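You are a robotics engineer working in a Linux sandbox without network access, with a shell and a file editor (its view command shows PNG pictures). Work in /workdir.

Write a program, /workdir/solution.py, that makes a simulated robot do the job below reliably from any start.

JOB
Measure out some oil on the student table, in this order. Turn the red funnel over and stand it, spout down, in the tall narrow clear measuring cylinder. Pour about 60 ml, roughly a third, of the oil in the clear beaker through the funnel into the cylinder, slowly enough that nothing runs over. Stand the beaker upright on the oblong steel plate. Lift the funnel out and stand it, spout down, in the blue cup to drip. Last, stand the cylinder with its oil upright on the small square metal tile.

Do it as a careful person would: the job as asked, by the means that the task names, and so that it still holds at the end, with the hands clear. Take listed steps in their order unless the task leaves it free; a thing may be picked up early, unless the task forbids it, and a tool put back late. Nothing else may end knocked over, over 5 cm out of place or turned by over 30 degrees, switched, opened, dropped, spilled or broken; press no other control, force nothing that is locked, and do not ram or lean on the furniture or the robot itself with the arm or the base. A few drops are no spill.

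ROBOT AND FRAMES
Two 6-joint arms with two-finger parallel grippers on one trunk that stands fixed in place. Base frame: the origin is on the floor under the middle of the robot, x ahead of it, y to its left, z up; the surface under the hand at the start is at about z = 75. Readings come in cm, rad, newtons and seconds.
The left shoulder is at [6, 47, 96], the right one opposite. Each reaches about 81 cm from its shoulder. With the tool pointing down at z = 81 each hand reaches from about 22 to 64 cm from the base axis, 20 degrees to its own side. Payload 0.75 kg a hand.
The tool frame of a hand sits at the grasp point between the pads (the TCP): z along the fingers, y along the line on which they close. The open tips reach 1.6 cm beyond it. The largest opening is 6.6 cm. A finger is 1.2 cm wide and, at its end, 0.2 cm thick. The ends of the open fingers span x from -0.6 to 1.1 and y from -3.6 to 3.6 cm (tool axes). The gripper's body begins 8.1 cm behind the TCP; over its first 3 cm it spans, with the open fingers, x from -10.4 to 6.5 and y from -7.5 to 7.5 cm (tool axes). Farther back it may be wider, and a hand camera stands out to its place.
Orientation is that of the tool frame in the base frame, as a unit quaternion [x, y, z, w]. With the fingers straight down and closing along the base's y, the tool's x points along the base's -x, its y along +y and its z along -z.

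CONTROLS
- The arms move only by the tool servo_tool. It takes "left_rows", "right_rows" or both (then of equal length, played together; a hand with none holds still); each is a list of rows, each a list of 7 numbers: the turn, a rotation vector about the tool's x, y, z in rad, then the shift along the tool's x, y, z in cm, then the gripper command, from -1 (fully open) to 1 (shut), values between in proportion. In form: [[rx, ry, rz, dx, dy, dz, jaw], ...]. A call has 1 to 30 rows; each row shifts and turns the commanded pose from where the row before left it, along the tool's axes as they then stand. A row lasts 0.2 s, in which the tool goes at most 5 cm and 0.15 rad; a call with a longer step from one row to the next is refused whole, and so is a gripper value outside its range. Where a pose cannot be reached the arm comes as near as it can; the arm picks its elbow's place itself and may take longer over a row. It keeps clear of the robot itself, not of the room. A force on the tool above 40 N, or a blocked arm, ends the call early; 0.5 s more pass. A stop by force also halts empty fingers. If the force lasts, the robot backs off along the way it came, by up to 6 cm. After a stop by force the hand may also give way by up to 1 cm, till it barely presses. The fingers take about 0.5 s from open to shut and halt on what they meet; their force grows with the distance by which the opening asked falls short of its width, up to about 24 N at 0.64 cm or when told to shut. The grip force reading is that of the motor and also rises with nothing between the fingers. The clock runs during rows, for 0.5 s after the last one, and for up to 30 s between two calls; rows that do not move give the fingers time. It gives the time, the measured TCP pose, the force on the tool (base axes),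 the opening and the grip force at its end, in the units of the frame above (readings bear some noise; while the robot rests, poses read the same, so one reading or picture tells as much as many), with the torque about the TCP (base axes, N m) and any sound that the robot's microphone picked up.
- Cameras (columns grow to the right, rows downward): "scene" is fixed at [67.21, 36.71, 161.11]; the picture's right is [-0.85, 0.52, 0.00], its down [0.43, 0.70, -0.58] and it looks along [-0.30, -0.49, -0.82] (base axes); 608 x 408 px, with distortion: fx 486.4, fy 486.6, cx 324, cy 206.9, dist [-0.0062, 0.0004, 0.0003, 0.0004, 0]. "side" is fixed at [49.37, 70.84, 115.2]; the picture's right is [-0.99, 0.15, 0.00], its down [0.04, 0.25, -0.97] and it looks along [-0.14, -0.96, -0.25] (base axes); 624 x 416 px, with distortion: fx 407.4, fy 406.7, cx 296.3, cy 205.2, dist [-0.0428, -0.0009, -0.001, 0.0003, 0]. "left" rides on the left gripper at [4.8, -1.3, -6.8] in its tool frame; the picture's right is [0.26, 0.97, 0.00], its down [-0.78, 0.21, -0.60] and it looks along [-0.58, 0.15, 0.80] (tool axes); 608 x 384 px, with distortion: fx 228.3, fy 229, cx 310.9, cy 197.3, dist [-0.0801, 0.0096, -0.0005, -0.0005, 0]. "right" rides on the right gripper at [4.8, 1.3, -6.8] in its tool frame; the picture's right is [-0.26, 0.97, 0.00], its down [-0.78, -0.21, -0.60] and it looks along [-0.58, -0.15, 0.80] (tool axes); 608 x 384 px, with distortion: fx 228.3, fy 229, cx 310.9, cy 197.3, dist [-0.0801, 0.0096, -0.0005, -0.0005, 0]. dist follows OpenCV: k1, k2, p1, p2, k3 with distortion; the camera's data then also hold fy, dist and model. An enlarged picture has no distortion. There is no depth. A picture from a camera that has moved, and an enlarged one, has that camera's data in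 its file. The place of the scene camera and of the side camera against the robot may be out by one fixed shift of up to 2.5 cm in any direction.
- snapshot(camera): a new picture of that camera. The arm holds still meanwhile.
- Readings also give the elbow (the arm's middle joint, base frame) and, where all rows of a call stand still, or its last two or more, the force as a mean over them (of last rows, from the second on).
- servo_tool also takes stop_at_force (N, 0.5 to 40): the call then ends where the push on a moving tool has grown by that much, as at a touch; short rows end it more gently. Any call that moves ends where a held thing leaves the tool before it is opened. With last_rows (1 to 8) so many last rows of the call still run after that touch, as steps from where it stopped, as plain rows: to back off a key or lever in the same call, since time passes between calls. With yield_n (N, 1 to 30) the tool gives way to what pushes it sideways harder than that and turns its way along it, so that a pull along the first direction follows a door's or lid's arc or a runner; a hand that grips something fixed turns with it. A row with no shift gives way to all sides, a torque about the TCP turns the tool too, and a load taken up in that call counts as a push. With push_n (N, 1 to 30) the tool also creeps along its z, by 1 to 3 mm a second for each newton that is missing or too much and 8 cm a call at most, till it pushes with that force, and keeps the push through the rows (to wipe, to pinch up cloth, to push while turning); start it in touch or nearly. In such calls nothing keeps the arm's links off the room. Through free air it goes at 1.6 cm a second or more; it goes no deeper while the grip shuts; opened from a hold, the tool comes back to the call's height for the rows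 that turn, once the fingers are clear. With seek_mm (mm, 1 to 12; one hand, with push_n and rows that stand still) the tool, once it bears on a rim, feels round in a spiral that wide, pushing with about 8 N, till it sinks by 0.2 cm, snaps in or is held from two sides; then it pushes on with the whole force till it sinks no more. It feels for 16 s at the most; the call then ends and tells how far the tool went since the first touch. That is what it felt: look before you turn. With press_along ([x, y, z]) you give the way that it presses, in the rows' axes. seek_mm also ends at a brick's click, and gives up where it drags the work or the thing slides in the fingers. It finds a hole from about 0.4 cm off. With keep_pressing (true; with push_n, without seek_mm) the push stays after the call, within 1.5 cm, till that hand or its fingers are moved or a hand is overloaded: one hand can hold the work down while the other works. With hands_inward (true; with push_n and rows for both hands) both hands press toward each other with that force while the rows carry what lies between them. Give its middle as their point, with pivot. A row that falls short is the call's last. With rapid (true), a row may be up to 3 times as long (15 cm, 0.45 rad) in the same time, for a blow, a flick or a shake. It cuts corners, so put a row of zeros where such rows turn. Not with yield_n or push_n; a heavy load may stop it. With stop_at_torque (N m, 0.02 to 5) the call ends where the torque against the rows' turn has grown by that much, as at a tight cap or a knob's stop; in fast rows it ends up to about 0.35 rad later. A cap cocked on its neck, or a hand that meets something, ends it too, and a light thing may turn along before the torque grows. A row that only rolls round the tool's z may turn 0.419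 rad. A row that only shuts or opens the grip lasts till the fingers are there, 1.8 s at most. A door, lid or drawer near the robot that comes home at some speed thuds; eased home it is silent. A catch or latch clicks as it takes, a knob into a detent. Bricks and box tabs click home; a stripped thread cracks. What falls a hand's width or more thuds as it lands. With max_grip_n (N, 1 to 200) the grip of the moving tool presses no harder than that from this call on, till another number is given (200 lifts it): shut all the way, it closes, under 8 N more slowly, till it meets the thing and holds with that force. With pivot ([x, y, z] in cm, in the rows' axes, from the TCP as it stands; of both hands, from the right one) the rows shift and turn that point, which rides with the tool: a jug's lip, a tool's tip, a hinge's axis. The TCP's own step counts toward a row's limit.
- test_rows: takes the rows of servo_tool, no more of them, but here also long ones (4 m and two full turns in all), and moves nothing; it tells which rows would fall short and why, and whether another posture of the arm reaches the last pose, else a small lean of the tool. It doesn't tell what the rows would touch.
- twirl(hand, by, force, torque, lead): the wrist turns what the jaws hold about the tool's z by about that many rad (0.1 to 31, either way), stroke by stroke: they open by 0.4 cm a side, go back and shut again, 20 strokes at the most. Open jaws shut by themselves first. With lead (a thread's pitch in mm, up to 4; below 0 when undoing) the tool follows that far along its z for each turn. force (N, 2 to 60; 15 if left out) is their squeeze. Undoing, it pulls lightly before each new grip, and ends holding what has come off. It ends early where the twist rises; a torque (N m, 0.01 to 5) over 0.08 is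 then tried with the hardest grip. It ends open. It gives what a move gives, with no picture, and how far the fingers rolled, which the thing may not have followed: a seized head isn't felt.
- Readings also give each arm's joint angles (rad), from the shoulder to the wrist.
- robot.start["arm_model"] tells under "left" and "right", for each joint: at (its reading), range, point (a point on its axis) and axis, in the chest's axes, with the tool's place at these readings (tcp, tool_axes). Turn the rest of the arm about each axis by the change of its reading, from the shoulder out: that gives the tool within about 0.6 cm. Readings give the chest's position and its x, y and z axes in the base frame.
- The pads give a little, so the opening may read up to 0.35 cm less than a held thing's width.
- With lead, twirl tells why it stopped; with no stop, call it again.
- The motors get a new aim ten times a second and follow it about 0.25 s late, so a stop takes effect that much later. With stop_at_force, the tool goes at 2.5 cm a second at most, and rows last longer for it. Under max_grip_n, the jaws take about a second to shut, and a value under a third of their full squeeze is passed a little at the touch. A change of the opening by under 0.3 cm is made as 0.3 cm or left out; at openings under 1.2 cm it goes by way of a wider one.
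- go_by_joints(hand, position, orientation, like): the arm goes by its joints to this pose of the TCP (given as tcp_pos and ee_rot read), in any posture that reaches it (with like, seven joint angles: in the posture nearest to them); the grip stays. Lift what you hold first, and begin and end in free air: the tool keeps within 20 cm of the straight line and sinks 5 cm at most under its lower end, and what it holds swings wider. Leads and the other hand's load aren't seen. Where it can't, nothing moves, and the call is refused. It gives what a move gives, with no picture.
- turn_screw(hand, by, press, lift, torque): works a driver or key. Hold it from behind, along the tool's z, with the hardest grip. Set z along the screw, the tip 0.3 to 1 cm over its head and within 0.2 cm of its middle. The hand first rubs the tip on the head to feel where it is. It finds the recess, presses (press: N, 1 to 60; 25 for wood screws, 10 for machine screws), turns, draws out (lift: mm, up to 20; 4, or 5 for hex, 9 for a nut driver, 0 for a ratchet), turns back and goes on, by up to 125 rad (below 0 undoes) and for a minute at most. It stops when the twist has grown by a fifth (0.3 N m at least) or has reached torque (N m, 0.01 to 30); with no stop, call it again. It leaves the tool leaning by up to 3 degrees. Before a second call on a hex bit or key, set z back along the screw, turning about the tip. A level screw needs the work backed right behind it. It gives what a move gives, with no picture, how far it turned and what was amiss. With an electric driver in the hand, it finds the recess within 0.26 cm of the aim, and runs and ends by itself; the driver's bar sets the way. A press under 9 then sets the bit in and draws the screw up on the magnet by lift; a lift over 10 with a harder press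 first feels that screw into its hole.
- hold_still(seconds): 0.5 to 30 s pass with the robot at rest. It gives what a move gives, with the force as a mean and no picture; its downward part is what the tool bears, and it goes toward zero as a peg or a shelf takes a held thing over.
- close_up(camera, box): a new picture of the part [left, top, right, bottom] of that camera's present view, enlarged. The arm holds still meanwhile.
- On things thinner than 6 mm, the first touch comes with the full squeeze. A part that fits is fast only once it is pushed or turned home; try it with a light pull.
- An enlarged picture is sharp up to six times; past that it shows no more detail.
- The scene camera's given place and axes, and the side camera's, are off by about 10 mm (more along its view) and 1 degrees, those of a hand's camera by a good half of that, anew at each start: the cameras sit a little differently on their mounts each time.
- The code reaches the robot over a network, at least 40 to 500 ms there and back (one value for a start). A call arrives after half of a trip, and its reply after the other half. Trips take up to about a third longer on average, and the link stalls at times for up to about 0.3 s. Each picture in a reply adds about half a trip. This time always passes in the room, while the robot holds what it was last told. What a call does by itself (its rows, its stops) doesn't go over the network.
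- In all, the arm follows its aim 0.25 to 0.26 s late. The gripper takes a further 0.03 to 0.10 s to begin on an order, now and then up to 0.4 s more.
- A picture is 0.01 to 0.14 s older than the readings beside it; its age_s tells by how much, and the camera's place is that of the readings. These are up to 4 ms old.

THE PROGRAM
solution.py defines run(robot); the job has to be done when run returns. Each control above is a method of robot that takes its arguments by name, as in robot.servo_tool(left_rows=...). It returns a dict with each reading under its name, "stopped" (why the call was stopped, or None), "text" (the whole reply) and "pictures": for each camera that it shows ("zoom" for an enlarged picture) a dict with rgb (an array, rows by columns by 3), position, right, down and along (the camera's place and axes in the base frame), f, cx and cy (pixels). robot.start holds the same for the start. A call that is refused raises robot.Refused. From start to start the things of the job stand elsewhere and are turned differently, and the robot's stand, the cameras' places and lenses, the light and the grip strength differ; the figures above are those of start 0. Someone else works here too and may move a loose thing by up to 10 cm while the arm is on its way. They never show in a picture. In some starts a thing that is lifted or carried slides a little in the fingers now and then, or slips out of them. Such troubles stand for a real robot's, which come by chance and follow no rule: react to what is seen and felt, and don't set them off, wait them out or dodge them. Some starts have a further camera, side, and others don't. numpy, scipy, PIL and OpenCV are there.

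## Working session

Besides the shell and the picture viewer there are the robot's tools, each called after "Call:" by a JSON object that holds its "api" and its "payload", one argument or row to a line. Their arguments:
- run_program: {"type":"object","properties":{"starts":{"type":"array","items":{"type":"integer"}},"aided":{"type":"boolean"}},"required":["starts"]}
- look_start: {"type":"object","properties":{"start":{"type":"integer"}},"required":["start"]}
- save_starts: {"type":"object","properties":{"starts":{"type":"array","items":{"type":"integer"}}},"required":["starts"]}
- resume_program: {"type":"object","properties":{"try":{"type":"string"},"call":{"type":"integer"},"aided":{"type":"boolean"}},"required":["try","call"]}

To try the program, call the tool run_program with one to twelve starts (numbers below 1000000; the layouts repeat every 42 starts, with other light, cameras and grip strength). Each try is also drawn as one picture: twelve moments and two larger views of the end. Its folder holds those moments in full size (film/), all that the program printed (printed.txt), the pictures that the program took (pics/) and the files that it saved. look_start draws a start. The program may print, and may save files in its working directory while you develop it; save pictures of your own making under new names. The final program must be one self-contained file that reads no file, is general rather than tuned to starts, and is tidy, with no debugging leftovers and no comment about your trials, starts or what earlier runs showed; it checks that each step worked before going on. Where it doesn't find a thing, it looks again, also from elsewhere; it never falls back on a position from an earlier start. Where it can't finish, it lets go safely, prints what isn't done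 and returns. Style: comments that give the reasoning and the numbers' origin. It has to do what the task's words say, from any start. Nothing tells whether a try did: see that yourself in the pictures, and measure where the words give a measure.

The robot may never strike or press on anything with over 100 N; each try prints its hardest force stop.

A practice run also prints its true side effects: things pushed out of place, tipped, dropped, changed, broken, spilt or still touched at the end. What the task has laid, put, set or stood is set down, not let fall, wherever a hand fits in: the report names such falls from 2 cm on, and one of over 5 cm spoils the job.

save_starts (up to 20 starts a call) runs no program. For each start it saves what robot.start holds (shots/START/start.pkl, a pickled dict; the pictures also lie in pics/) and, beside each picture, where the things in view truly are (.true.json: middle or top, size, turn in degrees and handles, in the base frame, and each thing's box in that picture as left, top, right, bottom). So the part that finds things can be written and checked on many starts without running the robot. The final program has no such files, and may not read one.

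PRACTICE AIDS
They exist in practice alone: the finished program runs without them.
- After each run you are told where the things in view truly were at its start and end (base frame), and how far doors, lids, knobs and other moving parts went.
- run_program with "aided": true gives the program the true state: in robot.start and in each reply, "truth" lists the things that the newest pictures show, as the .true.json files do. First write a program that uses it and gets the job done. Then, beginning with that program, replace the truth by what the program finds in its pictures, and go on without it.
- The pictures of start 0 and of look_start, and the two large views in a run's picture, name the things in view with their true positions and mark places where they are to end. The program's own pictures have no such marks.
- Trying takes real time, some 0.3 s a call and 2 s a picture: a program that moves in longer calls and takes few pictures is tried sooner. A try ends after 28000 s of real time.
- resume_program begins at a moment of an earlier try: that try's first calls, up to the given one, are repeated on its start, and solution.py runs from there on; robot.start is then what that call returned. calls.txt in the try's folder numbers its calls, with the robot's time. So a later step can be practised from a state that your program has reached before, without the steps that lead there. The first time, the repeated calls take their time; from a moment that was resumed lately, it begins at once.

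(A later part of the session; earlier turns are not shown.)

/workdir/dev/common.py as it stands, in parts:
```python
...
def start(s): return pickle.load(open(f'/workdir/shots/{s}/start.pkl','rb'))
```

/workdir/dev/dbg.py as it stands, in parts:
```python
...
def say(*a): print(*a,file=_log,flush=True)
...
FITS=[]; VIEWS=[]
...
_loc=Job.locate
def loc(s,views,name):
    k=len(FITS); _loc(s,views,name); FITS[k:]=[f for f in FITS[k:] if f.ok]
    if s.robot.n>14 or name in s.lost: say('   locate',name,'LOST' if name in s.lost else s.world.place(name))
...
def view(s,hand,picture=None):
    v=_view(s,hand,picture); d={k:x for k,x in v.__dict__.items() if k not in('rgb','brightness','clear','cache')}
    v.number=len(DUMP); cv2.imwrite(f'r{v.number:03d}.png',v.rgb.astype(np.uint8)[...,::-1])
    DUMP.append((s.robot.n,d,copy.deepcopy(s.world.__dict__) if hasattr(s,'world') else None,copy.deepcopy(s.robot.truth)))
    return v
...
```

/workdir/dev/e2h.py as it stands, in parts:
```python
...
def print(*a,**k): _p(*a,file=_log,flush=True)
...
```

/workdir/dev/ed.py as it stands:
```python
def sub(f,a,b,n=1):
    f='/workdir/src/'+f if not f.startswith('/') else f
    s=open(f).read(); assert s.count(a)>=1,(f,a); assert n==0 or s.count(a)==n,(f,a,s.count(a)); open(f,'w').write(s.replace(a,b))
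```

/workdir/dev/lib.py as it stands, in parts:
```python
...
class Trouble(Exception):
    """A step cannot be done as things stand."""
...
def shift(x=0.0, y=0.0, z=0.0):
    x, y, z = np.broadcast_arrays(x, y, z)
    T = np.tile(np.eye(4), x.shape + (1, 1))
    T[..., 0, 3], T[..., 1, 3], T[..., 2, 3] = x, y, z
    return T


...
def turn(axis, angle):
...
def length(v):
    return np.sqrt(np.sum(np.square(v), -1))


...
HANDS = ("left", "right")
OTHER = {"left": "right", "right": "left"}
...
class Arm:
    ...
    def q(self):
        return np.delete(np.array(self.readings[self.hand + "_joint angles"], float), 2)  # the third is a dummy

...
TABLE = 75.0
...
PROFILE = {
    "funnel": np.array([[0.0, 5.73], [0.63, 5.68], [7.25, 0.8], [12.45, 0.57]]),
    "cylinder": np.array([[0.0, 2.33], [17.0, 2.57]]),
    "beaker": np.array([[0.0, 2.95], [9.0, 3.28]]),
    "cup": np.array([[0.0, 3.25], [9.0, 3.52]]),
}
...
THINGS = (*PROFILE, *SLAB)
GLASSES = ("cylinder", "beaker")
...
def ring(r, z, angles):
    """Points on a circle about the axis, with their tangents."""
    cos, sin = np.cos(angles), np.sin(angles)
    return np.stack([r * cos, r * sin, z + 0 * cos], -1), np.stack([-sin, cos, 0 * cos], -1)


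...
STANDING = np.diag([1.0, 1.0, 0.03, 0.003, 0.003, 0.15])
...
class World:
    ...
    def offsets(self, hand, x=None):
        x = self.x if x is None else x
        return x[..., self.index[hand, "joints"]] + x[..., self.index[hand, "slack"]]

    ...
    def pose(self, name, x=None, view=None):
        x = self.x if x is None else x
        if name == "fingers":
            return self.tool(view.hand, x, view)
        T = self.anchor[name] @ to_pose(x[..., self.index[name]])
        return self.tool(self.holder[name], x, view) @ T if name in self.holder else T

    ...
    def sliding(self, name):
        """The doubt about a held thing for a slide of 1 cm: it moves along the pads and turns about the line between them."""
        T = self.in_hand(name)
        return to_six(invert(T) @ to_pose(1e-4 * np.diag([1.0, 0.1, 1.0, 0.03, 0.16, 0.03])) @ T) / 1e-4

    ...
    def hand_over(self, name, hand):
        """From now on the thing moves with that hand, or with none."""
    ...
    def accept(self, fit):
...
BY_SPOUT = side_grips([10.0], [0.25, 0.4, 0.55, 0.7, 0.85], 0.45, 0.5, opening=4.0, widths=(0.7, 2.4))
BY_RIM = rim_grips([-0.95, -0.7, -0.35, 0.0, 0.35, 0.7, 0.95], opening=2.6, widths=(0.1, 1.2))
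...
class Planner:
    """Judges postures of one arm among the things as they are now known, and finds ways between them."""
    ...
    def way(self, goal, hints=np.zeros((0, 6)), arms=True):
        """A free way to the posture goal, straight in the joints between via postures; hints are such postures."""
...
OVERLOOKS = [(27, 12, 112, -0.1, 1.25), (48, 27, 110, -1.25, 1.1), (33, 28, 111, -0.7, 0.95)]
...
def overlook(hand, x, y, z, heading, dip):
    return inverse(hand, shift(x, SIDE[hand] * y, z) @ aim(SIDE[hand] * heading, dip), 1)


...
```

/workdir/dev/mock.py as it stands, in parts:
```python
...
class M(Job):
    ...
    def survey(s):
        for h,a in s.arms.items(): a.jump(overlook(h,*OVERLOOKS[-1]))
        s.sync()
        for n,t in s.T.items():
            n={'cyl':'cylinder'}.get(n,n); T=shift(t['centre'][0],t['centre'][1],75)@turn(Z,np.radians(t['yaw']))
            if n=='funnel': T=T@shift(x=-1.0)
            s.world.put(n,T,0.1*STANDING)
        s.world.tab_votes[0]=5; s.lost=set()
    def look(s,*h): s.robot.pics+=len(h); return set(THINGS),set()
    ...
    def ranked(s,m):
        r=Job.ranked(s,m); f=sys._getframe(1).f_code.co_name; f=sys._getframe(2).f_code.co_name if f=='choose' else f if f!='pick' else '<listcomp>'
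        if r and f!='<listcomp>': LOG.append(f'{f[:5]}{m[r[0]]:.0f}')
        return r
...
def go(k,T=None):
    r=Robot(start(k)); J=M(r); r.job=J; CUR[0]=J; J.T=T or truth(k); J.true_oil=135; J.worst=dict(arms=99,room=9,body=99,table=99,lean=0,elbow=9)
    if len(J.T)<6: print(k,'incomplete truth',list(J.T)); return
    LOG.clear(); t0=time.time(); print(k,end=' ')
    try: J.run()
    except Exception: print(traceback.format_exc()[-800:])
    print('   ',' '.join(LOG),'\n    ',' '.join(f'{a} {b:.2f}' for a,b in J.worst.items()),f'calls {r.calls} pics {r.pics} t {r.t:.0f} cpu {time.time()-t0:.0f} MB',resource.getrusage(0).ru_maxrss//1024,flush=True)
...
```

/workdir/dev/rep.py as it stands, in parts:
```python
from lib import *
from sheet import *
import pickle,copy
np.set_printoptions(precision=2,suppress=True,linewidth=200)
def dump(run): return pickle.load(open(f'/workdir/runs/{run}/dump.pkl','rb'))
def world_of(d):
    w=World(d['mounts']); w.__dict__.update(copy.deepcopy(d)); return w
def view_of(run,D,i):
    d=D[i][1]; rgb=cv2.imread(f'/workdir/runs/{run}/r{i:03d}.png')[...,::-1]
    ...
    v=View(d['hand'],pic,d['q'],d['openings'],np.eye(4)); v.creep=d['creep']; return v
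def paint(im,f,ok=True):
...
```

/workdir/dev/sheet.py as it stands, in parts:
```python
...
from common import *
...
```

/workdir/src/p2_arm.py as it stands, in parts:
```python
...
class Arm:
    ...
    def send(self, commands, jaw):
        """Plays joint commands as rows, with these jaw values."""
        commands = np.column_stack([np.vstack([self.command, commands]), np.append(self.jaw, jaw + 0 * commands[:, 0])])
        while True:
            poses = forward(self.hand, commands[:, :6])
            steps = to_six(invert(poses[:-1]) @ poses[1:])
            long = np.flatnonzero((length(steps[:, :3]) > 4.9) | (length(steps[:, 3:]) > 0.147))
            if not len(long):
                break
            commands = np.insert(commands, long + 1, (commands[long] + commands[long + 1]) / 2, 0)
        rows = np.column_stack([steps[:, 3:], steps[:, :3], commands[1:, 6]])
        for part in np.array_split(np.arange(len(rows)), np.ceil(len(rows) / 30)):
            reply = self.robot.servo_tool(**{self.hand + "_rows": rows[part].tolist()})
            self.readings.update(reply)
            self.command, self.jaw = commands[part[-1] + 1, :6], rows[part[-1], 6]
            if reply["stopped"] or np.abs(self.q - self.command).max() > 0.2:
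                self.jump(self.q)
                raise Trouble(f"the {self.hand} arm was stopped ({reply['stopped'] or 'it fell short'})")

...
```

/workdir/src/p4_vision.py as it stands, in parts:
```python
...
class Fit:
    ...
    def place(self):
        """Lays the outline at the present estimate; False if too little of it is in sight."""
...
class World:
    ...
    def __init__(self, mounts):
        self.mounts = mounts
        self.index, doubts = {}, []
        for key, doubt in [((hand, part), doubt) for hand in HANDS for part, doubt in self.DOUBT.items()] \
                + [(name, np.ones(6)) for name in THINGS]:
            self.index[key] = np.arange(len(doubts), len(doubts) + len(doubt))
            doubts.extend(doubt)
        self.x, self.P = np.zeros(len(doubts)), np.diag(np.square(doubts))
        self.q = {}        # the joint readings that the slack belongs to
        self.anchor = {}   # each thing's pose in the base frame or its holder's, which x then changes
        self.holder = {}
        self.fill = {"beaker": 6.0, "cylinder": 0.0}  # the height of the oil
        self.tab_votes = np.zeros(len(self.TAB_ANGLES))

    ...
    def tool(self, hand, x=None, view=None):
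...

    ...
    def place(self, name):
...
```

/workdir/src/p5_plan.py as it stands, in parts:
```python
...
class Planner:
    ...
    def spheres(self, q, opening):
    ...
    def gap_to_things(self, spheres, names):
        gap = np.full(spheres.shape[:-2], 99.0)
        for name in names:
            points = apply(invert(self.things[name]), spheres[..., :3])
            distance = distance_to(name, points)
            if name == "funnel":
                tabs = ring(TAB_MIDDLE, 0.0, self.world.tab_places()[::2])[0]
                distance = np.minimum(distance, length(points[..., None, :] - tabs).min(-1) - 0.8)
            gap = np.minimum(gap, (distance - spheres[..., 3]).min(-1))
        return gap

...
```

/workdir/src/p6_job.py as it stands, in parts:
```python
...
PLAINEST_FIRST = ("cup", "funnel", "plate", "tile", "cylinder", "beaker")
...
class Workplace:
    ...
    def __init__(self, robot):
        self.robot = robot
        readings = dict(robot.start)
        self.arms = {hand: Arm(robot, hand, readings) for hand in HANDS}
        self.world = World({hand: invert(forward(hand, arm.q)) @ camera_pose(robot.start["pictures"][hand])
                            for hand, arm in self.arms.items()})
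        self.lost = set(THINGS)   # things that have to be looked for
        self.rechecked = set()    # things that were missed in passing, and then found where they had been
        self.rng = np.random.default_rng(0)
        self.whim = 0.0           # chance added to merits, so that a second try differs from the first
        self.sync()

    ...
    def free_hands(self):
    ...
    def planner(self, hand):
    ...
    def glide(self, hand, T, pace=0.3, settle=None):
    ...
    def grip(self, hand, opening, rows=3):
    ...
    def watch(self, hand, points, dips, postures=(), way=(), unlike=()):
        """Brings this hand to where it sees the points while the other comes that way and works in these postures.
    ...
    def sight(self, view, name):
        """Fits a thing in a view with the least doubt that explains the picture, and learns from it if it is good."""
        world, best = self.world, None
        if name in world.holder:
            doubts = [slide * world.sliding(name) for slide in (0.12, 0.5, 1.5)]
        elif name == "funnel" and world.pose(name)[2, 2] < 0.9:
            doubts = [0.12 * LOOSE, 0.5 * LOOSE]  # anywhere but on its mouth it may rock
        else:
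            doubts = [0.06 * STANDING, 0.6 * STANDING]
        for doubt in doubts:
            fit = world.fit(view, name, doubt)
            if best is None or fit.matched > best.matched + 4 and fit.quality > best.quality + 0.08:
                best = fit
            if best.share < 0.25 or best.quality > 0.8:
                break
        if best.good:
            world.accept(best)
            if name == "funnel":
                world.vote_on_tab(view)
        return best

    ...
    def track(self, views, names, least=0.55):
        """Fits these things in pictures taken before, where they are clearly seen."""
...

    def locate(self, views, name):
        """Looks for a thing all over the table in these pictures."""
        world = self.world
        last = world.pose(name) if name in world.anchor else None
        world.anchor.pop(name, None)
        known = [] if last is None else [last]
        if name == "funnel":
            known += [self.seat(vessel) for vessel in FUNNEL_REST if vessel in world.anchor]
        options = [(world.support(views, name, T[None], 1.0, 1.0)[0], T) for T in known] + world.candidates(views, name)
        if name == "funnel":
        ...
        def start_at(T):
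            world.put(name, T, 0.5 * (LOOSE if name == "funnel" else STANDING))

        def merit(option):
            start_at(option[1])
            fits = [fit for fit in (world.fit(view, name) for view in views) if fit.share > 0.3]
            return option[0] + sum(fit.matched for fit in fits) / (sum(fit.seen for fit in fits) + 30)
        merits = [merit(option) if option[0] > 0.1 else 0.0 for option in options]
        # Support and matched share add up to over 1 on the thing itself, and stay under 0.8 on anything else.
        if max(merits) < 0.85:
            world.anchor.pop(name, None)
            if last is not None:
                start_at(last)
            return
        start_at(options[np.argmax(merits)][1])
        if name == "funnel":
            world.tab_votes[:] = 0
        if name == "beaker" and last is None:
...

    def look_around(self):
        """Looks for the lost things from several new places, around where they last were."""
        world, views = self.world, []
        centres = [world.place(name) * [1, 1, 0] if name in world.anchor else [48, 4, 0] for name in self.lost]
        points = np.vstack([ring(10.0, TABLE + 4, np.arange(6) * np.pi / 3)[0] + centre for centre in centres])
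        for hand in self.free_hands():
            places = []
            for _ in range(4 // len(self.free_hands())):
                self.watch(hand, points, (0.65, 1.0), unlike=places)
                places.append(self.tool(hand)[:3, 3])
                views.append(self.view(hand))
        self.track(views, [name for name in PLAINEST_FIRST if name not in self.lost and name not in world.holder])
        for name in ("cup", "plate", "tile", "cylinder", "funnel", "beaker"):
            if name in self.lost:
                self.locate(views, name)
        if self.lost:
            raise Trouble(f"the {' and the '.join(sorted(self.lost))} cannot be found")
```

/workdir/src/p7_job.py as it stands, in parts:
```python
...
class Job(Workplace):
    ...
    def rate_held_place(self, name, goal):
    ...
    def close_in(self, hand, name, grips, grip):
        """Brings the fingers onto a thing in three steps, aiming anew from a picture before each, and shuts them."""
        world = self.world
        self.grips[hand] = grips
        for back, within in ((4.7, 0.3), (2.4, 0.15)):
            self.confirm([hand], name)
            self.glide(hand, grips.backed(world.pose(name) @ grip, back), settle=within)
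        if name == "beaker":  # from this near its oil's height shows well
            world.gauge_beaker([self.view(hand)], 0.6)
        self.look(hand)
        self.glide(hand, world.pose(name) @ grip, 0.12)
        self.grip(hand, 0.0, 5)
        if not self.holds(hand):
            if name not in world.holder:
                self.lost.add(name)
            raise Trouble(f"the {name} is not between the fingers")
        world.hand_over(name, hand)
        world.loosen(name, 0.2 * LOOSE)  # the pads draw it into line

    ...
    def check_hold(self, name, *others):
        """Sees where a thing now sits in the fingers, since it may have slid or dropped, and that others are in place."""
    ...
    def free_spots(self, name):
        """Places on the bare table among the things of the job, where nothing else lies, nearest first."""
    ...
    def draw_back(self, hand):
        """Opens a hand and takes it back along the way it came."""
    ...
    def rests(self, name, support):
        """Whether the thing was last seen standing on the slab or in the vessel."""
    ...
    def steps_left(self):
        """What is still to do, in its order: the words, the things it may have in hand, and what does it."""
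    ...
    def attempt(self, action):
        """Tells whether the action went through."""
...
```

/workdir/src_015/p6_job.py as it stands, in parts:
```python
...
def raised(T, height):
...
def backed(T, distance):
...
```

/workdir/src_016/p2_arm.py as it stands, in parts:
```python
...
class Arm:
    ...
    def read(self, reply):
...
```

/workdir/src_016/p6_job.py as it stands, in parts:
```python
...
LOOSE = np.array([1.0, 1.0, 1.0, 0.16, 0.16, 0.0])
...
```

View /workdir/dev/s1.png

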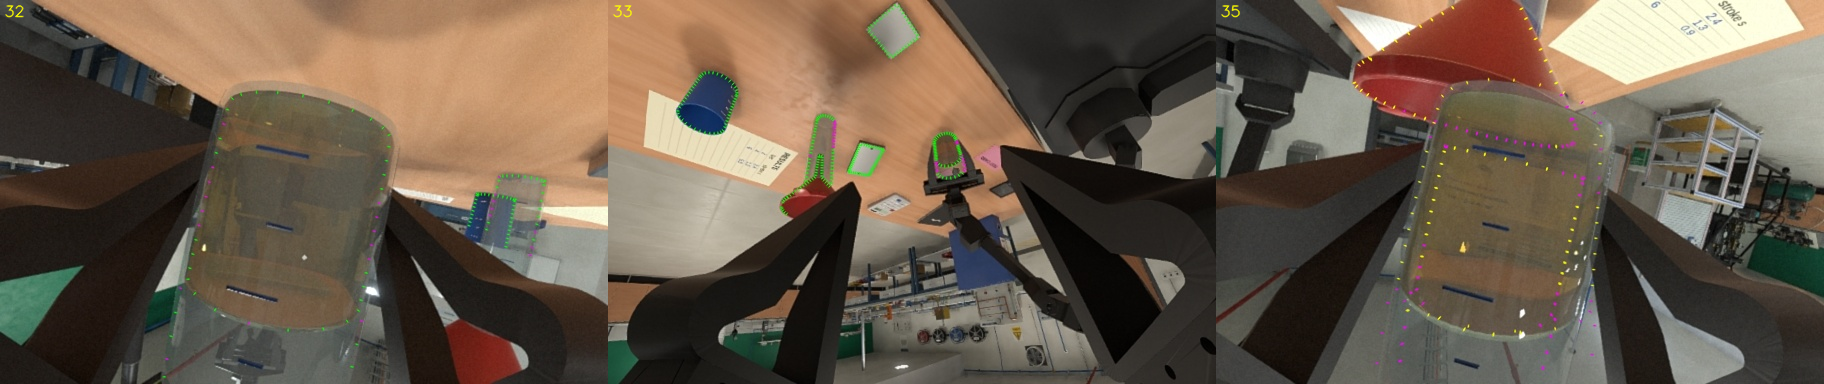

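```bash
cd /workdir/dev; python - <<'E'
from rep import *
run='023_start306'; D=dump(run); d=D[88]; w=world_of(d[2]); print(d[1]['q'])
p=Planner(w,'left',d[1]['q']['left'],{'left':6.6,'right':6.6},np.random.default_rng(0))
path=p.way(overlook('left',*OVERLOOKS[-1])); print(len(path)); print((path-w.offsets('left'))[::4]); print(w.offsets('left'))
E
sed -n 262,270p ../runs/023_start306/calls.txt
```

```text
{'left': array([ 0.92,  0.41,  2.48,  0.07, -1.05, -0.05]), 'right': array([ 0.64,  0.55,  1.02,  0.44,  1.43, -1.22])}
177
[[ 0.92  0.4   2.48  0.07 -1.04 -0.05]
 [ 0.92  0.38  2.49  0.07 -1.04 -0.06]
 [ 0.92  0.36  2.5   0.07 -1.03 -0.06]
 [ 0.92  0.34  2.51  0.07 -1.02 -0.06]
 [ 0.92  0.33  2.52  0.07 -1.01 -0.06]
 [ 0.92  0.31  2.53  0.08 -1.   -0.06]
 [ 0.93  0.29  2.54  0.08 -0.99 -0.06]
 [ 0.93  0.27  2.55  0.08 -0.99 -0.06]
 [ 0.93  0.25  2.56  0.08 -0.98 -0.06]
 [ 0.93  0.23  2.57  0.08 -0.97 -0.07]
 [ 0.93  0.21  2.58  0.08 -0.96 -0.07]
 [ 0.93  0.2   2.59  0.09 -0.95 -0.07]
 [ 0.93  0.18  2.6   0.09 -0.94 -0.07]
 [ 0.93  0.16  2.61  0.09 -0.93 -0.07]
 [ 0.93  0.14  2.62  0.09 -0.93 -0.07]
 [ 0.93  0.12  2.62  0.09 -0.88 -0.08]
 [ 0.91  0.1   2.6   0.09 -0.8  -0.08]
 [ 0.9   0.08  2.58  0.08 -0.73 -0.09]
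 [ 0.88  0.06  2.56  0.08 -0.65 -0.1 ]
 [ 0.87  0.04  2.54  0.07 -0.57 -0.11]
 [ 0.85  0.03  2.52  0.07 -0.49 -0.11]
 [ 0.84  0.01  2.5   0.06 -0.42 -0.12]
 [ 0.82 -0.01  2.49  0.06 -0.34 -0.13]
 [ 0.81 -0.03  2.47  0.06 -0.26 -0.13]
 [ 0.79 -0.05  2.45  0.05 -0.18 -0.14]
 [ 0.78 -0.07  2.43  0.05 -0.1  -0.15]
 [ 0.76 -0.09  2.41  0.05 -0.03 -0.16]
 [ 0.75 -0.11  2.39  0.05  0.05 -0.17]
 [ 0.74 -0.13  2.38  0.03  0.13 -0.17]
 [ 0.72 -0.15  2.36  0.03  0.21 -0.18]
 [ 0.71 -0.17  2.34  0.03  0.27 -0.18]
 [ 0.7  -0.19  2.31  0.03  0.32 -0.18]
 [ 0.69 -0.21  2.29  0.04  0.37 -0.18]
 [ 0.68 -0.24  2.26  0.04  0.42 -0.18]
 [ 0.67 -0.26  2.24  0.04  0.48 -0.18]
 [ 0.66 -0.28  2.22  0.05  0.53 -0.18]
 [ 0.65 -0.31  2.19  0.05  0.58 -0.19]
 [ 0.64 -0.33  2.17  0.05  0.64 -0.19]
 [ 0.63 -0.35  2.15  0.06  0.69 -0.19]
 [ 0.62 -0.37  2.12  0.06  0.74 -0.19]
 [ 0.61 -0.4   2.1   0.06  0.79 -0.19]
 [ 0.59 -0.42  2.08  0.07  0.85 -0.19]
 [ 0.58 -0.44  2.05  0.07  0.9  -0.19]
 [ 0.57 -0.47  2.03  0.07  0.95 -0.19]
 [ 0.56 -0.49  2.01  0.08  1.01 -0.19]]
[ 0.    0.01 -0.02  0.02  0.01  0.04]
262 553.1 s servo_tool
263 553.3 s snapshot
264 555.4 s servo_tool
265 559.2 s servo_tool
266 560.4 s go_by_joints
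267 562.1 s servo_tool
268 563.9 s servo_tool
269 567.4 s servo_tool
270 573.5 s servo_tool
```

```bash
cd /workdir/dev; python - <<'E'
from ed import sub
import re
sub('p2_arm.py','''            if reply["stopped"] or np.abs(self.q - self.command).max() > 0.2:
''','''            # With the wrist straight its two rolls can stand in for each other, so they count less there.
            roll = min(abs(self.command[4]) / 0.8, 1.0)
            if reply["stopped"] or np.abs((self.q - self.command) * [1, 1, 1, roll, 1, roll]).max() > 0.2:
''')
sub('p4_vision.py','''        self.holder = {}
''','''        self.holder = {}
        self.lost = set(THINGS)  # things that have to be looked for
''')
sub('p6_job.py','''        self.lost = set(THINGS)   # things that have to be looked for
''','')
for f in ('p6_job.py','p7_job.py'): sub(f,'self.lost','self.world.lost',0)
sub('p5_plan.py','''            gap = np.minimum(gap, (distance - spheres[..., 3]).min(-1))
''','''            if name in self.world.lost and name in PROFILE:
                # It may have been moved by 10 cm any way, so all that room is shunned, up to the tallest thing.
                aside = length(spheres[..., :2] - self.things[name][:2, 3])
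                distance = np.maximum(aside - 14, spheres[..., 2] - TABLE - 19)
            gap = np.minimum(gap, (distance - spheres[..., 3]).min(-1))
''')
sub('p6_job.py','''        for doubt in doubts:
''','''        # Only its own hand's camera is near enough to tell a small slide of a glass from clutter behind it.
        enough = 0.55 if name in GLASSES and world.holder.get(name) == OTHER[view.hand] else 0.8
        for doubt in doubts:
''')
sub('p6_job.py','best.quality > 0.8:','best.quality > enough:')
sub('p6_job.py','''    def locate(self, views, name):
        """Looks for a thing all over the table in these pictures."""''','''    def locate(self, views, name, least=0.85):
        """Looks for a thing all over the table in these pictures.

        Support and matched share add up to over 1 on the thing itself, and stay under 0.8 on
        anything else; least is the sum that counts as finding it.
        """''')
sub('p6_job.py','''        # Support and matched share add up to over 1 on the thing itself, and stay under 0.8 on anything else.
        if max(merits) < 0.85:''','''        if max(merits) < least:''')
s=open('/workdir/src/p6_job.py').read(); i=s.index('    def look_around')
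s=s[:i]+'''    def find_lost(self, views, least):
        world = self.world
        self.track(views, [name for name in PLAINEST_FIRST if name not in world.lost and name not in world.holder])
        for name in ("cup", "plate", "tile", "cylinder", "funnel", "beaker"):  # each after what it may stand on
            if name in world.lost:
                self.locate(views, name, least)

    def look_around(self):
        """Looks for the lost things from where the hands are, and then from new places around where they last were."""
        world = self.world
        self.find_lost([self.view(hand) for hand in HANDS], 1.05)  # two pictures mislead more easily than four
        if not world.lost:
            return
        centres = [world.place(name) * [1, 1, 0] if name in world.anchor else [48, 4, 0] for name in world.lost]
        points = np.vstack([ring(10.0, TABLE + 4, np.arange(6) * np.pi / 3)[0] + centre for centre in centres])
        views = []
        for hand in self.free_hands():
            places = []
            for _ in range(4 // len(self.free_hands())):
                self.watch(hand, points, (0.65, 1.0), unlike=places)
                places.append(self.tool(hand)[:3, 3])
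                views.append(self.view(hand))
        self.find_lost(views, 0.85)
        if world.lost:
            raise Trouble(f"the {' and the '.join(sorted(world.lost))} cannot be found")
'''
open('/workdir/src/p6_job.py','w').write(s)
d='/workdir/dev/'
sub(d+'dbg.py','s.lost','s.world.lost',0)
sub(d+'dbg.py','''def loc(s,views,name):
    k=len(FITS); _loc(s,views,name);''','''def loc(s,views,name,*a):
    k=len(FITS); _loc(s,views,name,*a);''')
sub(d+'mock.py','s.lost=set()','s.world.lost=set()')
E
sed -n '/def recover/,/def stand_clear/p' ../src/p7_job.py; grep -n "self.world.lost" ../src/p6_job.py ../src/p7_job.py | cut -c1-140
```

```text
    def recover(self):
        """After a trouble: notes what has dropped, draws empty hands back and finds what is lost."""
        world = self.world
        self.sync()
        for name, hand in list(world.holder.items()):
            if not self.holds(hand):
                world.hand_over(name, None)
                self.world.lost.add(name)
        for hand in self.free_hands():
            planner = self.planner(hand)
            if planner.gap(planner.start) < 1.5:
                self.draw_back(hand)
            self.grip(hand, FULL_OPENING)
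        if self.world.lost:
            self.look_around()
        for name in world.holder:
            self.check_hold(name)

    def stand_clear(self):
../src/p6_job.py:160:                if name not in self.world.lost:
../src/p6_job.py:175:        self.world.lost |= gone
../src/p6_job.py:235:        self.world.lost.discard(name)
../src/p6_job.py:262:                self.world.lost.discard(name)
../src/p7_job.py:83:                self.world.lost.add(name)
../src/p7_job.py:356:        if {name, support} & (self.world.lost | set(world.holder)):
../src/p7_job.py:396:                self.world.lost.add(name)
../src/p7_job.py:402:        if self.world.lost:
../src/p7_job.py:434:        calm = self.attempt(self.survey) and not self.world.lost
```

```bash
cd /workdir/dev; python - <<'E'
from ed import sub
sub('p7_job.py','''            if planner.gap(planner.start) < 1.5:
                self.draw_back(hand)
''','''            if planner.gap(planner.start) < 1.5:
                self.attempt(lambda: self.draw_back(hand))
''')
sub('p7_job.py','''                world.hand_over(name, None)
                self.world.lost.add(name)''','''                world.hand_over(name, None)
                world.lost.add(name)''')
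sub('p7_job.py','        if self.world.lost:\n            self.look_around()','        if world.lost:\n            self.look_around()')
sub('p7_job.py','(self.world.lost | set(world.holder))','(world.lost | set(world.holder))')
sub('p7_job.py','                self.world.lost.add(name)','                world.lost.add(name)')
sub('p6_job.py','self.world.lost.discard','world.lost.discard',2)
s=open('/workdir/src/p6_job.py').read(); i=s.index('        if name in world.holder:\n            doubts'); j=s.index('        if best.good:\n            world.accept(best)')
s=s[:i]+'''        if name in world.holder:
            doubts = [slide * world.sliding(name) for slide in (0.12, 0.5, 1.5, 3.5)]
        elif name == "funnel" and world.pose(name)[2, 2] < 0.9:
            doubts = [0.12 * LOOSE, 0.5 * LOOSE]  # anywhere but on its mouth it may rock
        else:
            doubts = [0.06 * STANDING, 0.6 * STANDING]
        # Only its own hand's camera is near enough to tell a small slide of a glass from clutter behind it.
        enough = 0.55 if name in GLASSES and world.holder.get(name) == OTHER[view.hand] else 0.8
        for doubt, needed in zip(doubts, (enough, enough, 0.55, 0.0)):
            fit = world.fit(view, name, doubt)
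            if best is None or fit.matched > best.matched + 4 and fit.quality > best.quality + 0.08:
                best = fit
            if best.share < 0.25 or best.quality > needed:
                break
'''+s[j:]
open('/workdir/src/p6_job.py','w').write(s)
E
cat > inj.py <<'E'
# ===== fault injection (development only) =====
import os
IR=[None]; DONE=set()
def irng(s):
    if IR[0] is None:
        IR[0]=np.random.default_rng(int(s.robot.start['pictures']['left']['rgb'].sum())); say('cwd',os.getcwd())
    return IR[0]
def once(s,key,p):
    if key in DONE: return False
    DONE.add(key); return irng(s).random()<p
def ghost(s,name):
    r=irng(s); a=r.uniform(0,6.3); d=r.uniform(3,10); w=s.world
    names=['funnel','cylinder'] if name in('funnel','cylinder') and s.rests('funnel','cylinder') else [name]
    for n in names: w.anchor[n]=shift(d*np.cos(a),d*np.sin(a))@w.anchor[n]
    say('   INJECT ghost',names,round(d,1)); print('inject ghost',names,round(d,1))
_gn=Job.go_near
def go_near(s,hand,way,name,pace):
    hit=once(s,(name,len(s.steps_left())),PG); late=irng(s).random()<0.5
    if hit and not late:
        c=s.confirm
        def confirm(*a):
            del s.confirm; ghost(s,name); return c(*a)
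        s.confirm=confirm
    _gn(s,hand,way,name,pace)
    if hit and late: ghost(s,name)
Job.go_near=go_near
_pk=Job.pick
def pick(s,name,grips,outlook):
    _pk(s,name,grips,outlook); hand=s.world.holder[name]; a=s.arms[hand]
    if name=='cylinder' and once(s,('slide',len(s.steps_left())),PS):
        say('   INJECT slide'); print('inject slide'); p=s.tool(hand)
        s.glide(hand,raised(p,-3.5),0.1); a.grip(5.8,3); s.glide(hand,raised(p,-0.3),0.1); a.grip(0.0,4)
    if name=='funnel' and grips is BY_SPOUT and once(s,'dropspout',PD):
        say('   INJECT drop spout'); print('inject drop spout'); s.glide(hand,raised(s.tool(hand),-5),0.2); a.grip(4.0,1); s.glide(hand,raised(s.tool(hand),8),0.3); a.grip(0.0,2)
Job.pick=pick
_pf=Job.pass_funnel
def pass_funnel(s,giver,outlook):
    _pf(s,giver,outlook)
    if once(s,'fallen',PF):
        w=s.world; hand=w.holder['funnel']; spots=s.free_spots('funnel')
        room=[min(length((T[:3,3]-w.place(n))[:2]) for n in THINGS if n!='funnel') for T in spots]
        for k in np.argsort(room)[::-1][:10]:
            goal=raised(spots[k],14.5)@turn(Y,np.pi); m,q=s.rate_held_place('funnel',goal)
            if s.ranked(m): break
        else: return
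        say('   INJECT fallen',spots[k][:3,3],room[k]); print('inject fallen'); c=s.ranked(m)[0]
        s.go(giver,overlook(giver,*OVERLOOKS[-1])); s.go(hand,q[c][0]); s.glide(hand,raised(s.tool(hand),-10),0.3)
        s.arms[hand].grip(3.0,1); s.glide(hand,BY_RIM.backed(s.tool(hand),7),0.6); s.arms[hand].grip(0.0,2); s.check_hold('funnel')
Job.pass_funnel=pass_funnel
E
echo "PG,PS,PD,PF=0.4,0.6,0.25,0.5" >> inj.py; bash build.sh; python mock.py 0 12 > o1.txt; bash mm.sh o1.txt | cut -c1-200; bash build.sh dbg.py inj.py
```

```text
0  59 ml.  |cyl pick-1 R set_d-1 |fun pick-1 R pass_-2 set_d-1 |bea pick-11 L pour-3 dose:l set_d-4 |fun pick-3 R set_d-2 |cyl pick-0 L set_d-0 arms 7.39 room 0.25 body 1.66 table 1.35 lean -7.84 elbo
12  59 ml.  |fun pick-1 R pass_-1 set_d-1 |bea pick-12 L pour-4 dose:l set_d-5 |fun pick-9 L pass_-4 set_d-3 |cyl pick-1 L set_d-0 arms 6.22 room 0.14 body 1.66 table 1.35 lean -7.97 elbow 0.78 cpu 4 
```

```bash
cd /workdir; ls; wc -l src/* solution.py; cat dev/build.sh; cat dev/inj.py
```

```text
dev
pics
runs
shots
solution.py
src
src_015
src_016
start0
   142 src/p1_geometry.py
   122 src/p2_arm.py
   197 src/p3_shapes.py
   455 src/p4_vision.py
   276 src/p5_plan.py
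   290 src/p6_job.py
   454 src/p7_job.py
  2099 solution.py
  4035 total
cd /workdir/src; cat p[0-9]*.py > /workdir/dev/lib.py; cd /workdir/dev; cat lib.py "$@" > /workdir/solution.py
# ===== fault injection (development only) =====
import os
IR=[None]; DONE=set()
def irng(s):
    if IR[0] is None:
        IR[0]=np.random.default_rng(int(s.robot.start['pictures']['left']['rgb'].sum())); say('cwd',os.getcwd())
    return IR[0]
def once(s,key,p):
    if key in DONE: return False
    DONE.add(key); return irng(s).random()<p
def ghost(s,name):
    r=irng(s); a=r.uniform(0,6.3); d=r.uniform(3,10); w=s.world
    names=['funnel','cylinder'] if name in('funnel','cylinder') and s.rests('funnel','cylinder') else [name]
    for n in names: w.anchor[n]=shift(d*np.cos(a),d*np.sin(a))@w.anchor[n]
    say('   INJECT ghost',names,round(d,1)); print('inject ghost',names,round(d,1))
_gn=Job.go_near
def go_near(s,hand,way,name,pace):
    hit=once(s,(name,len(s.steps_left())),PG); late=irng(s).random()<0.5
    if hit and not late:
        c=s.confirm
        def confirm(*a):
            del s.confirm; ghost(s,name); return c(*a)
        s.confirm=confirm
    _gn(s,hand,way,name,pace)
    if hit and late: ghost(s,name)
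Job.go_near=go_near
_pk=Job.pick
def pick(s,name,grips,outlook):
    _pk(s,name,grips,outlook); hand=s.world.holder[name]; a=s.arms[hand]
    if name=='cylinder' and once(s,('slide',len(s.steps_left())),PS):
        say('   INJECT slide'); print('inject slide'); p=s.tool(hand)
        s.glide(hand,raised(p,-3.5),0.1); a.grip(5.8,3); s.glide(hand,raised(p,-0.3),0.1); a.grip(0.0,4)
    if name=='funnel' and grips is BY_SPOUT and once(s,'dropspout',PD):
        say('   INJECT drop spout'); print('inject drop spout'); s.glide(hand,raised(s.tool(hand),-5),0.2); a.grip(4.0,1); s.glide(hand,raised(s.tool(hand),8),0.3); a.grip(0.0,2)
Job.pick=pick
_pf=Job.pass_funnel
def pass_funnel(s,giver,outlook):
    _pf(s,giver,outlook)
    if once(s,'fallen',PF):
        w=s.world; hand=w.holder['funnel']; spots=s.free_spots('funnel')
        room=[min(length((T[:3,3]-w.place(n))[:2]) for n in THINGS if n!='funnel') for T in spots]
        for k in np.argsort(room)[::-1][:10]:
            goal=raised(spots[k],14.5)@turn(Y,np.pi); m,q=s.rate_held_place('funnel',goal)
            if s.ranked(m): break
        else: return
        say('   INJECT fallen',spots[k][:3,3],room[k]); print('inject fallen'); c=s.ranked(m)[0]
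        s.go(giver,overlook(giver,*OVERLOOKS[-1])); s.go(hand,q[c][0]); s.glide(hand,raised(s.tool(hand),-10),0.3)
        s.arms[hand].grip(3.0,1); s.glide(hand,BY_RIM.backed(s.tool(hand),7),0.6); s.arms[hand].grip(0.0,2); s.check_hold('funnel')
Job.pass_funnel=pass_funnel
PG,PS,PD,PF=0.4,0.6,0.25,0.5
```

```bash
cd /workdir; cat src/p1_geometry.py src/p2_arm.py
```

```text
import collections
import contextlib
import functools
import itertools

import cv2
import numpy as np
from scipy.sparse.csgraph import dijkstra
from scipy.spatial.transform import Rotation


class Trouble(Exception):
    """A step cannot be done as things stand."""


# ---------------------------------------------------------------------------
# Poses and arm kinematics.  Lengths are in cm, angles in rad.  A pose is a
# 4 x 4 matrix, and all helpers also take stacks of them.
# ---------------------------------------------------------------------------

X, Y, Z = 0, 1, 2
UP = np.array([0.0, 0.0, 1.0])


def shift(x=0.0, y=0.0, z=0.0):
    x, y, z = np.broadcast_arrays(x, y, z)
    T = np.tile(np.eye(4), x.shape + (1, 1))
    T[..., 0, 3], T[..., 1, 3], T[..., 2, 3] = x, y, z
    return T


def at(point):
    return shift(*np.moveaxis(np.asarray(point, float), -1, 0))


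def turn(axis, angle):
    T = np.tile(np.eye(4), np.shape(angle) + (1, 1))
    i, j = (axis + 1) % 3, (axis + 2) % 3
    T[..., i, i] = T[..., j, j] = np.cos(angle)
    T[..., j, i] = np.sin(angle)
    T[..., i, j] = -np.sin(angle)
    return T


def invert(T):
    out = np.zeros_like(T)
    out[..., :3, :3] = np.swapaxes(T[..., :3, :3], -1, -2)
    out[..., :3, 3] = -(out[..., :3, :3] @ T[..., :3, 3:])[..., 0]
    out[..., 3, 3] = 1
    return out


def apply(T, points):
    return points @ np.swapaxes(T[..., :3, :3], -1, -2) + T[..., None, :3, 3]


def to_pose(v):
    """Pose from six numbers: a shift and a rotation vector."""
    v = np.asarray(v, float)
    T = at(v[..., :3])
    T[..., :3, :3] = Rotation.from_rotvec(v[..., 3:].reshape(-1, 3)).as_matrix().reshape(v.shape[:-1] + (3, 3))
    return T


def to_six(T):
    spin = Rotation.from_matrix(T[..., :3, :3].reshape(-1, 3, 3)).as_rotvec()
    return np.concatenate([T[..., :3, 3], spin.reshape(T.shape[:-2] + (3,))], -1)


def length(v):
    return np.sqrt(np.sum(np.square(v), -1))


def unit(v):
    return v / np.maximum(length(v), 1e-9)[..., None]


def wrap(angle):
    return (angle + np.pi) % (2 * np.pi) - np.pi


def bearing(v):
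    return np.arctan2(v[..., 1], v[..., 0])


def in_parts(function, stack, size=60):
    """Applies the function to a long stack a part at a time, to save memory."""
    return np.concatenate([function(part) for part in np.array_split(stack, 1 + len(stack) // size)])


def aim(heading, dip):
    """Tool axes with the fingers along that heading, dipping that much, closing level, camera below."""
    return turn(Z, heading) @ turn(Y, np.pi / 2 + np.asarray(dip))


# Link lengths and joint ranges as in robot.start["arm_model"]; the upper arm has a 6 cm crank.
HANDS = ("left", "right")
OTHER = {"left": "right", "right": "left"}
SIDE = {"left": 1, "right": -1}
SHOULDER = {hand: np.array([6.0, 47.0 * SIDE[hand], 96.0]) for hand in HANDS}
UPPER_ARM, FOREARM, HAND_LENGTH, CRANK = 30.594, 30.0, 19.97, np.arctan2(6, 30)
# The ranges less about 0.13, the room that calibration and sag need.  The wrist bend stops at
# 1.85, since near its upper end the hand meets the forearm.
JOINT_LOW = np.array([-2.9, -1.6, 0.4, -2.92, -1.70, -2.92])
JOINT_HIGH = np.array([2.9, 1.16, 2.95, 2.92, 1.85, 2.92])
# The straighter the elbow, the larger the force that the joints' friction is taken for.  Under
# about 0.75 it can pass the 40 N at which the arm stops, so postures keep over this where they can.
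EASY_ELBOW = 0.95


def links(hand, q):
    """Poses of the elbow, the wrist and the tool for the six joint angles q."""
    q = np.moveaxis(np.asarray(q, float), -1, 0)
    sign = -SIDE[hand]
    elbow = at(SHOULDER[hand]) @ turn(Z, sign * q[0]) @ turn(Y, q[1] + CRANK) @ shift(z=UPPER_ARM)
    wrist = elbow @ turn(Y, q[2] - CRANK) @ shift(z=FOREARM) @ turn(Z, sign * q[3])
    return elbow, wrist, wrist @ turn(Y, q[4]) @ turn(Z, sign * q[5]) @ shift(z=HAND_LENGTH)


def forward(hand, q):
    return links(hand, q)[2]


def inverse(hand, T, bend):
    """Elbow-up joint angles for the tool pose T with the wrist bent to the side bend (+1 or -1); NaN if too far."""
    sign = -SIDE[hand]
    wrist = T[..., :3, 3] - HAND_LENGTH * T[..., :3, 2] - SHOULDER[hand]
    cos = (length(wrist) ** 2 - UPPER_ARM ** 2 - FOREARM ** 2) / (2 * UPPER_ARM * FOREARM)
    elbow = np.arccos(np.clip(cos, -1, 1))
    lean = (np.arctan2(length(wrist[..., :2]), wrist[..., 2])
            - np.arctan2(FOREARM * np.sin(elbow), UPPER_ARM + FOREARM * np.cos(elbow)))
    W = invert(turn(Z, bearing(wrist)) @ turn(Y, lean + elbow)) @ T
    q = np.stack([sign * bearing(wrist), lean - CRANK, elbow + CRANK,
                  sign * np.arctan2(bend * W[..., 1, 2], bend * W[..., 0, 2]),
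                  bend * np.arccos(np.clip(W[..., 2, 2], -1, 1)),
                  sign * np.arctan2(bend * W[..., 2, 1], -bend * W[..., 2, 0])], -1)
    return np.where((np.abs(cos) < 1)[..., None], q, np.nan)


def joint_room(q):
    """How far the worst joint is from the end of its range; negative outside it or out of reach."""
    return np.nan_to_num(np.minimum(q - JOINT_LOW, JOINT_HIGH - q).min(-1), nan=-1.0)


# ---------------------------------------------------------------------------
# Driving an arm
# ---------------------------------------------------------------------------

FULL_OPENING = 6.6
# The soft joints stay behind their command by a part that grows with the weight they bear and by
# a part from friction, against the way they last moved.  Both were fitted to commanded less
# measured angles (rad; the load is in units of 30 cm of lever on the forearm's weight).
SAG = np.array([0.0, 0.011, 0.007, 0.017, 0.010, 0.0])
FRICTION = np.array([0.0035, 0.007, 0.008, 0.004, 0.0045, 0.004])
FRICTION_PER_LOAD = np.array([0.0, 0.0065, 0.001, 0.0, 0.0, 0.0])
# Joint travel in one 0.2 s row at full pace; with it the tool stays under 5 cm and 0.15 rad a row.
ROW_TRAVEL = np.array([0.06, 0.06, 0.07, 0.12, 0.12, 0.14])


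def weight_load(hand, q):
    """The slope of the arm's potential energy along each joint."""
    def energy(q):
        elbow, wrist, tool = links(hand, q)
        return (0.6 * elbow[..., 2, 3] + wrist[..., 2, 3] + 12 * tool[..., 2, 2] - tool[..., 2, 0]) / 30
    return (energy(q[..., None, :] + 1e-4 * np.eye(6)) - energy(q)[..., None]) / 1e-4


class Arm:
    """Makes one arm follow paths given in joint readings.

    Both arms share the latest readings, since a soft arm creeps by up to 1 cm while the other works.
    """

    def __init__(self, robot, hand, readings):
        self.robot, self.hand, self.readings = robot, hand, readings
        self.goal = self.q              # where the readings should be
        self.command = self.q           # what the motors are told for that
        self.play = np.zeros(6)         # the side of its friction band each joint is on, -1 to 1
        self.trim = np.zeros(6)         # what the lag model misses at present, as with a load
        self.jaw = -1.0

    @property
    def q(self):
        return np.delete(np.array(self.readings[self.hand + "_joint angles"], float), 2)  # the third is a dummy

    @property
    def opening(self):
        return self.readings[self.hand + "_gripper_width"]

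    def jump(self, q):
        """Goes to q by the robot's own joint move, which also makes the commanded pose known."""
        T = forward(self.hand, q)
        self.readings.update(self.robot.go_by_joints(
            hand=self.hand, position=T[:3, 3].tolist(), like=np.insert(q, 2, 0.0).tolist(),
            orientation=Rotation.from_matrix(T[:3, :3]).as_quat().tolist()))
        self.command, self.goal = np.array(q, float), self.q
        self.play, self.trim = np.zeros(6), np.zeros(6)

    def send(self, commands, jaw):
        """Plays joint commands as rows, with these jaw values."""
        commands = np.column_stack([np.vstack([self.command, commands]), np.append(self.jaw, jaw + 0 * commands[:, 0])])
        while True:
            poses = forward(self.hand, commands[:, :6])
            steps = to_six(invert(poses[:-1]) @ poses[1:])
            long = np.flatnonzero((length(steps[:, :3]) > 4.9) | (length(steps[:, 3:]) > 0.147))
            if not len(long):
                break
            commands = np.insert(commands, long + 1, (commands[long] + commands[long + 1]) / 2, 0)
        rows = np.column_stack([steps[:, 3:], steps[:, :3], commands[1:, 6]])
        for part in np.array_split(np.arange(len(rows)), np.ceil(len(rows) / 30)):
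            reply = self.robot.servo_tool(**{self.hand + "_rows": rows[part].tolist()})
            self.readings.update(reply)
            self.command, self.jaw = commands[part[-1] + 1, :6], rows[part[-1], 6]
            # With the wrist straight its two rolls can stand in for each other, so they count less there.
            roll = min(abs(self.command[4]) / 0.8, 1.0)
            if reply["stopped"] or np.abs((self.q - self.command) * [1, 1, 1, roll, 1, roll]).max() > 0.2:
                self.jump(self.q)
                raise Trouble(f"the {self.hand} arm was stopped ({reply['stopped'] or 'it fell short'})")

    def follow(self, path, pace=1.0):
        """Moves through the joint angles in path, from rest to rest; pace 1 is about 20 cm/s at the most."""
        path = np.vstack([self.goal, path])
        moves = to_six(invert(forward(self.hand, path[:-1])) @ forward(self.hand, path[1:]))
        rows = np.max([np.abs(np.diff(path, axis=0) / ROW_TRAVEL).max(1),
                       length(moves[:, :3]) / 4.0, length(moves[:, 3:]) / 0.12], axis=0)
        clock = np.concatenate([[0], np.cumsum(rows + 1e-9)]) / pace
        # The robot rests between calls, so each call eases in and out, which takes 1.5 times the rows.
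        calls = int(np.ceil(clock[-1] / 18))
        count = int(np.ceil(1.5 * clock[-1] / calls)) + 1
        ease = np.arange(1, count + 1) / count
        ease = ease ** 2 * (3 - 2 * ease)
        for call in range(calls):
            times = (call + ease) * clock[-1] / calls
            goals = np.column_stack([np.interp(times, clock, joint) for joint in path.T])
            commands = []
            for goal, load in zip(goals, weight_load(self.hand, goals)):
                # A joint that turns back has crossed its band after 0.004 rad; one that stands keeps its side.
                self.play = np.clip(self.play + (goal - self.goal) / 0.002, -1, 1)
                self.goal = goal
                friction = FRICTION + FRICTION_PER_LOAD * np.abs(load)
                commands.append(goal + SAG * load + friction * self.play + self.trim)
            self.send(np.array(commands), self.jaw)

    def miss(self):
        """How far the tool rests from its goal, in cm; 0.1 rad counts as 1 cm."""
        error = to_six(invert(forward(self.hand, self.q)) @ forward(self.hand, self.goal))
        return length(error[:3]) + 10 * length(error[3:])

    def settle(self, within=0.2):
        """Trims away what is left of the lag.  Only for free air: against a contact it would press."""
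        for _ in range(3):
            if self.miss() < within:
                return
            goal, error = self.goal, self.goal - self.q
            # Joints that fell short need more trim; those that overshot also cross their band.
            self.trim = np.clip(self.trim + 0.8 * error, -0.04, 0.04)
            self.goal = goal - np.where(np.abs(error) > 0.002, error, 0)
            self.follow(goal[None], 0.3)

    def grip(self, opening, rows):
        """Brings the fingers to that opening over so many rows; 0 shuts them on what they meet."""
        jaws = np.linspace(self.jaw, 1 - 2 * opening / FULL_OPENING, rows + 1)[1:]
        jaws = np.concatenate([jaws, jaws[-1:], jaws[-1:]])
        self.send(np.tile(self.command, (len(jaws), 1)), jaws)
```

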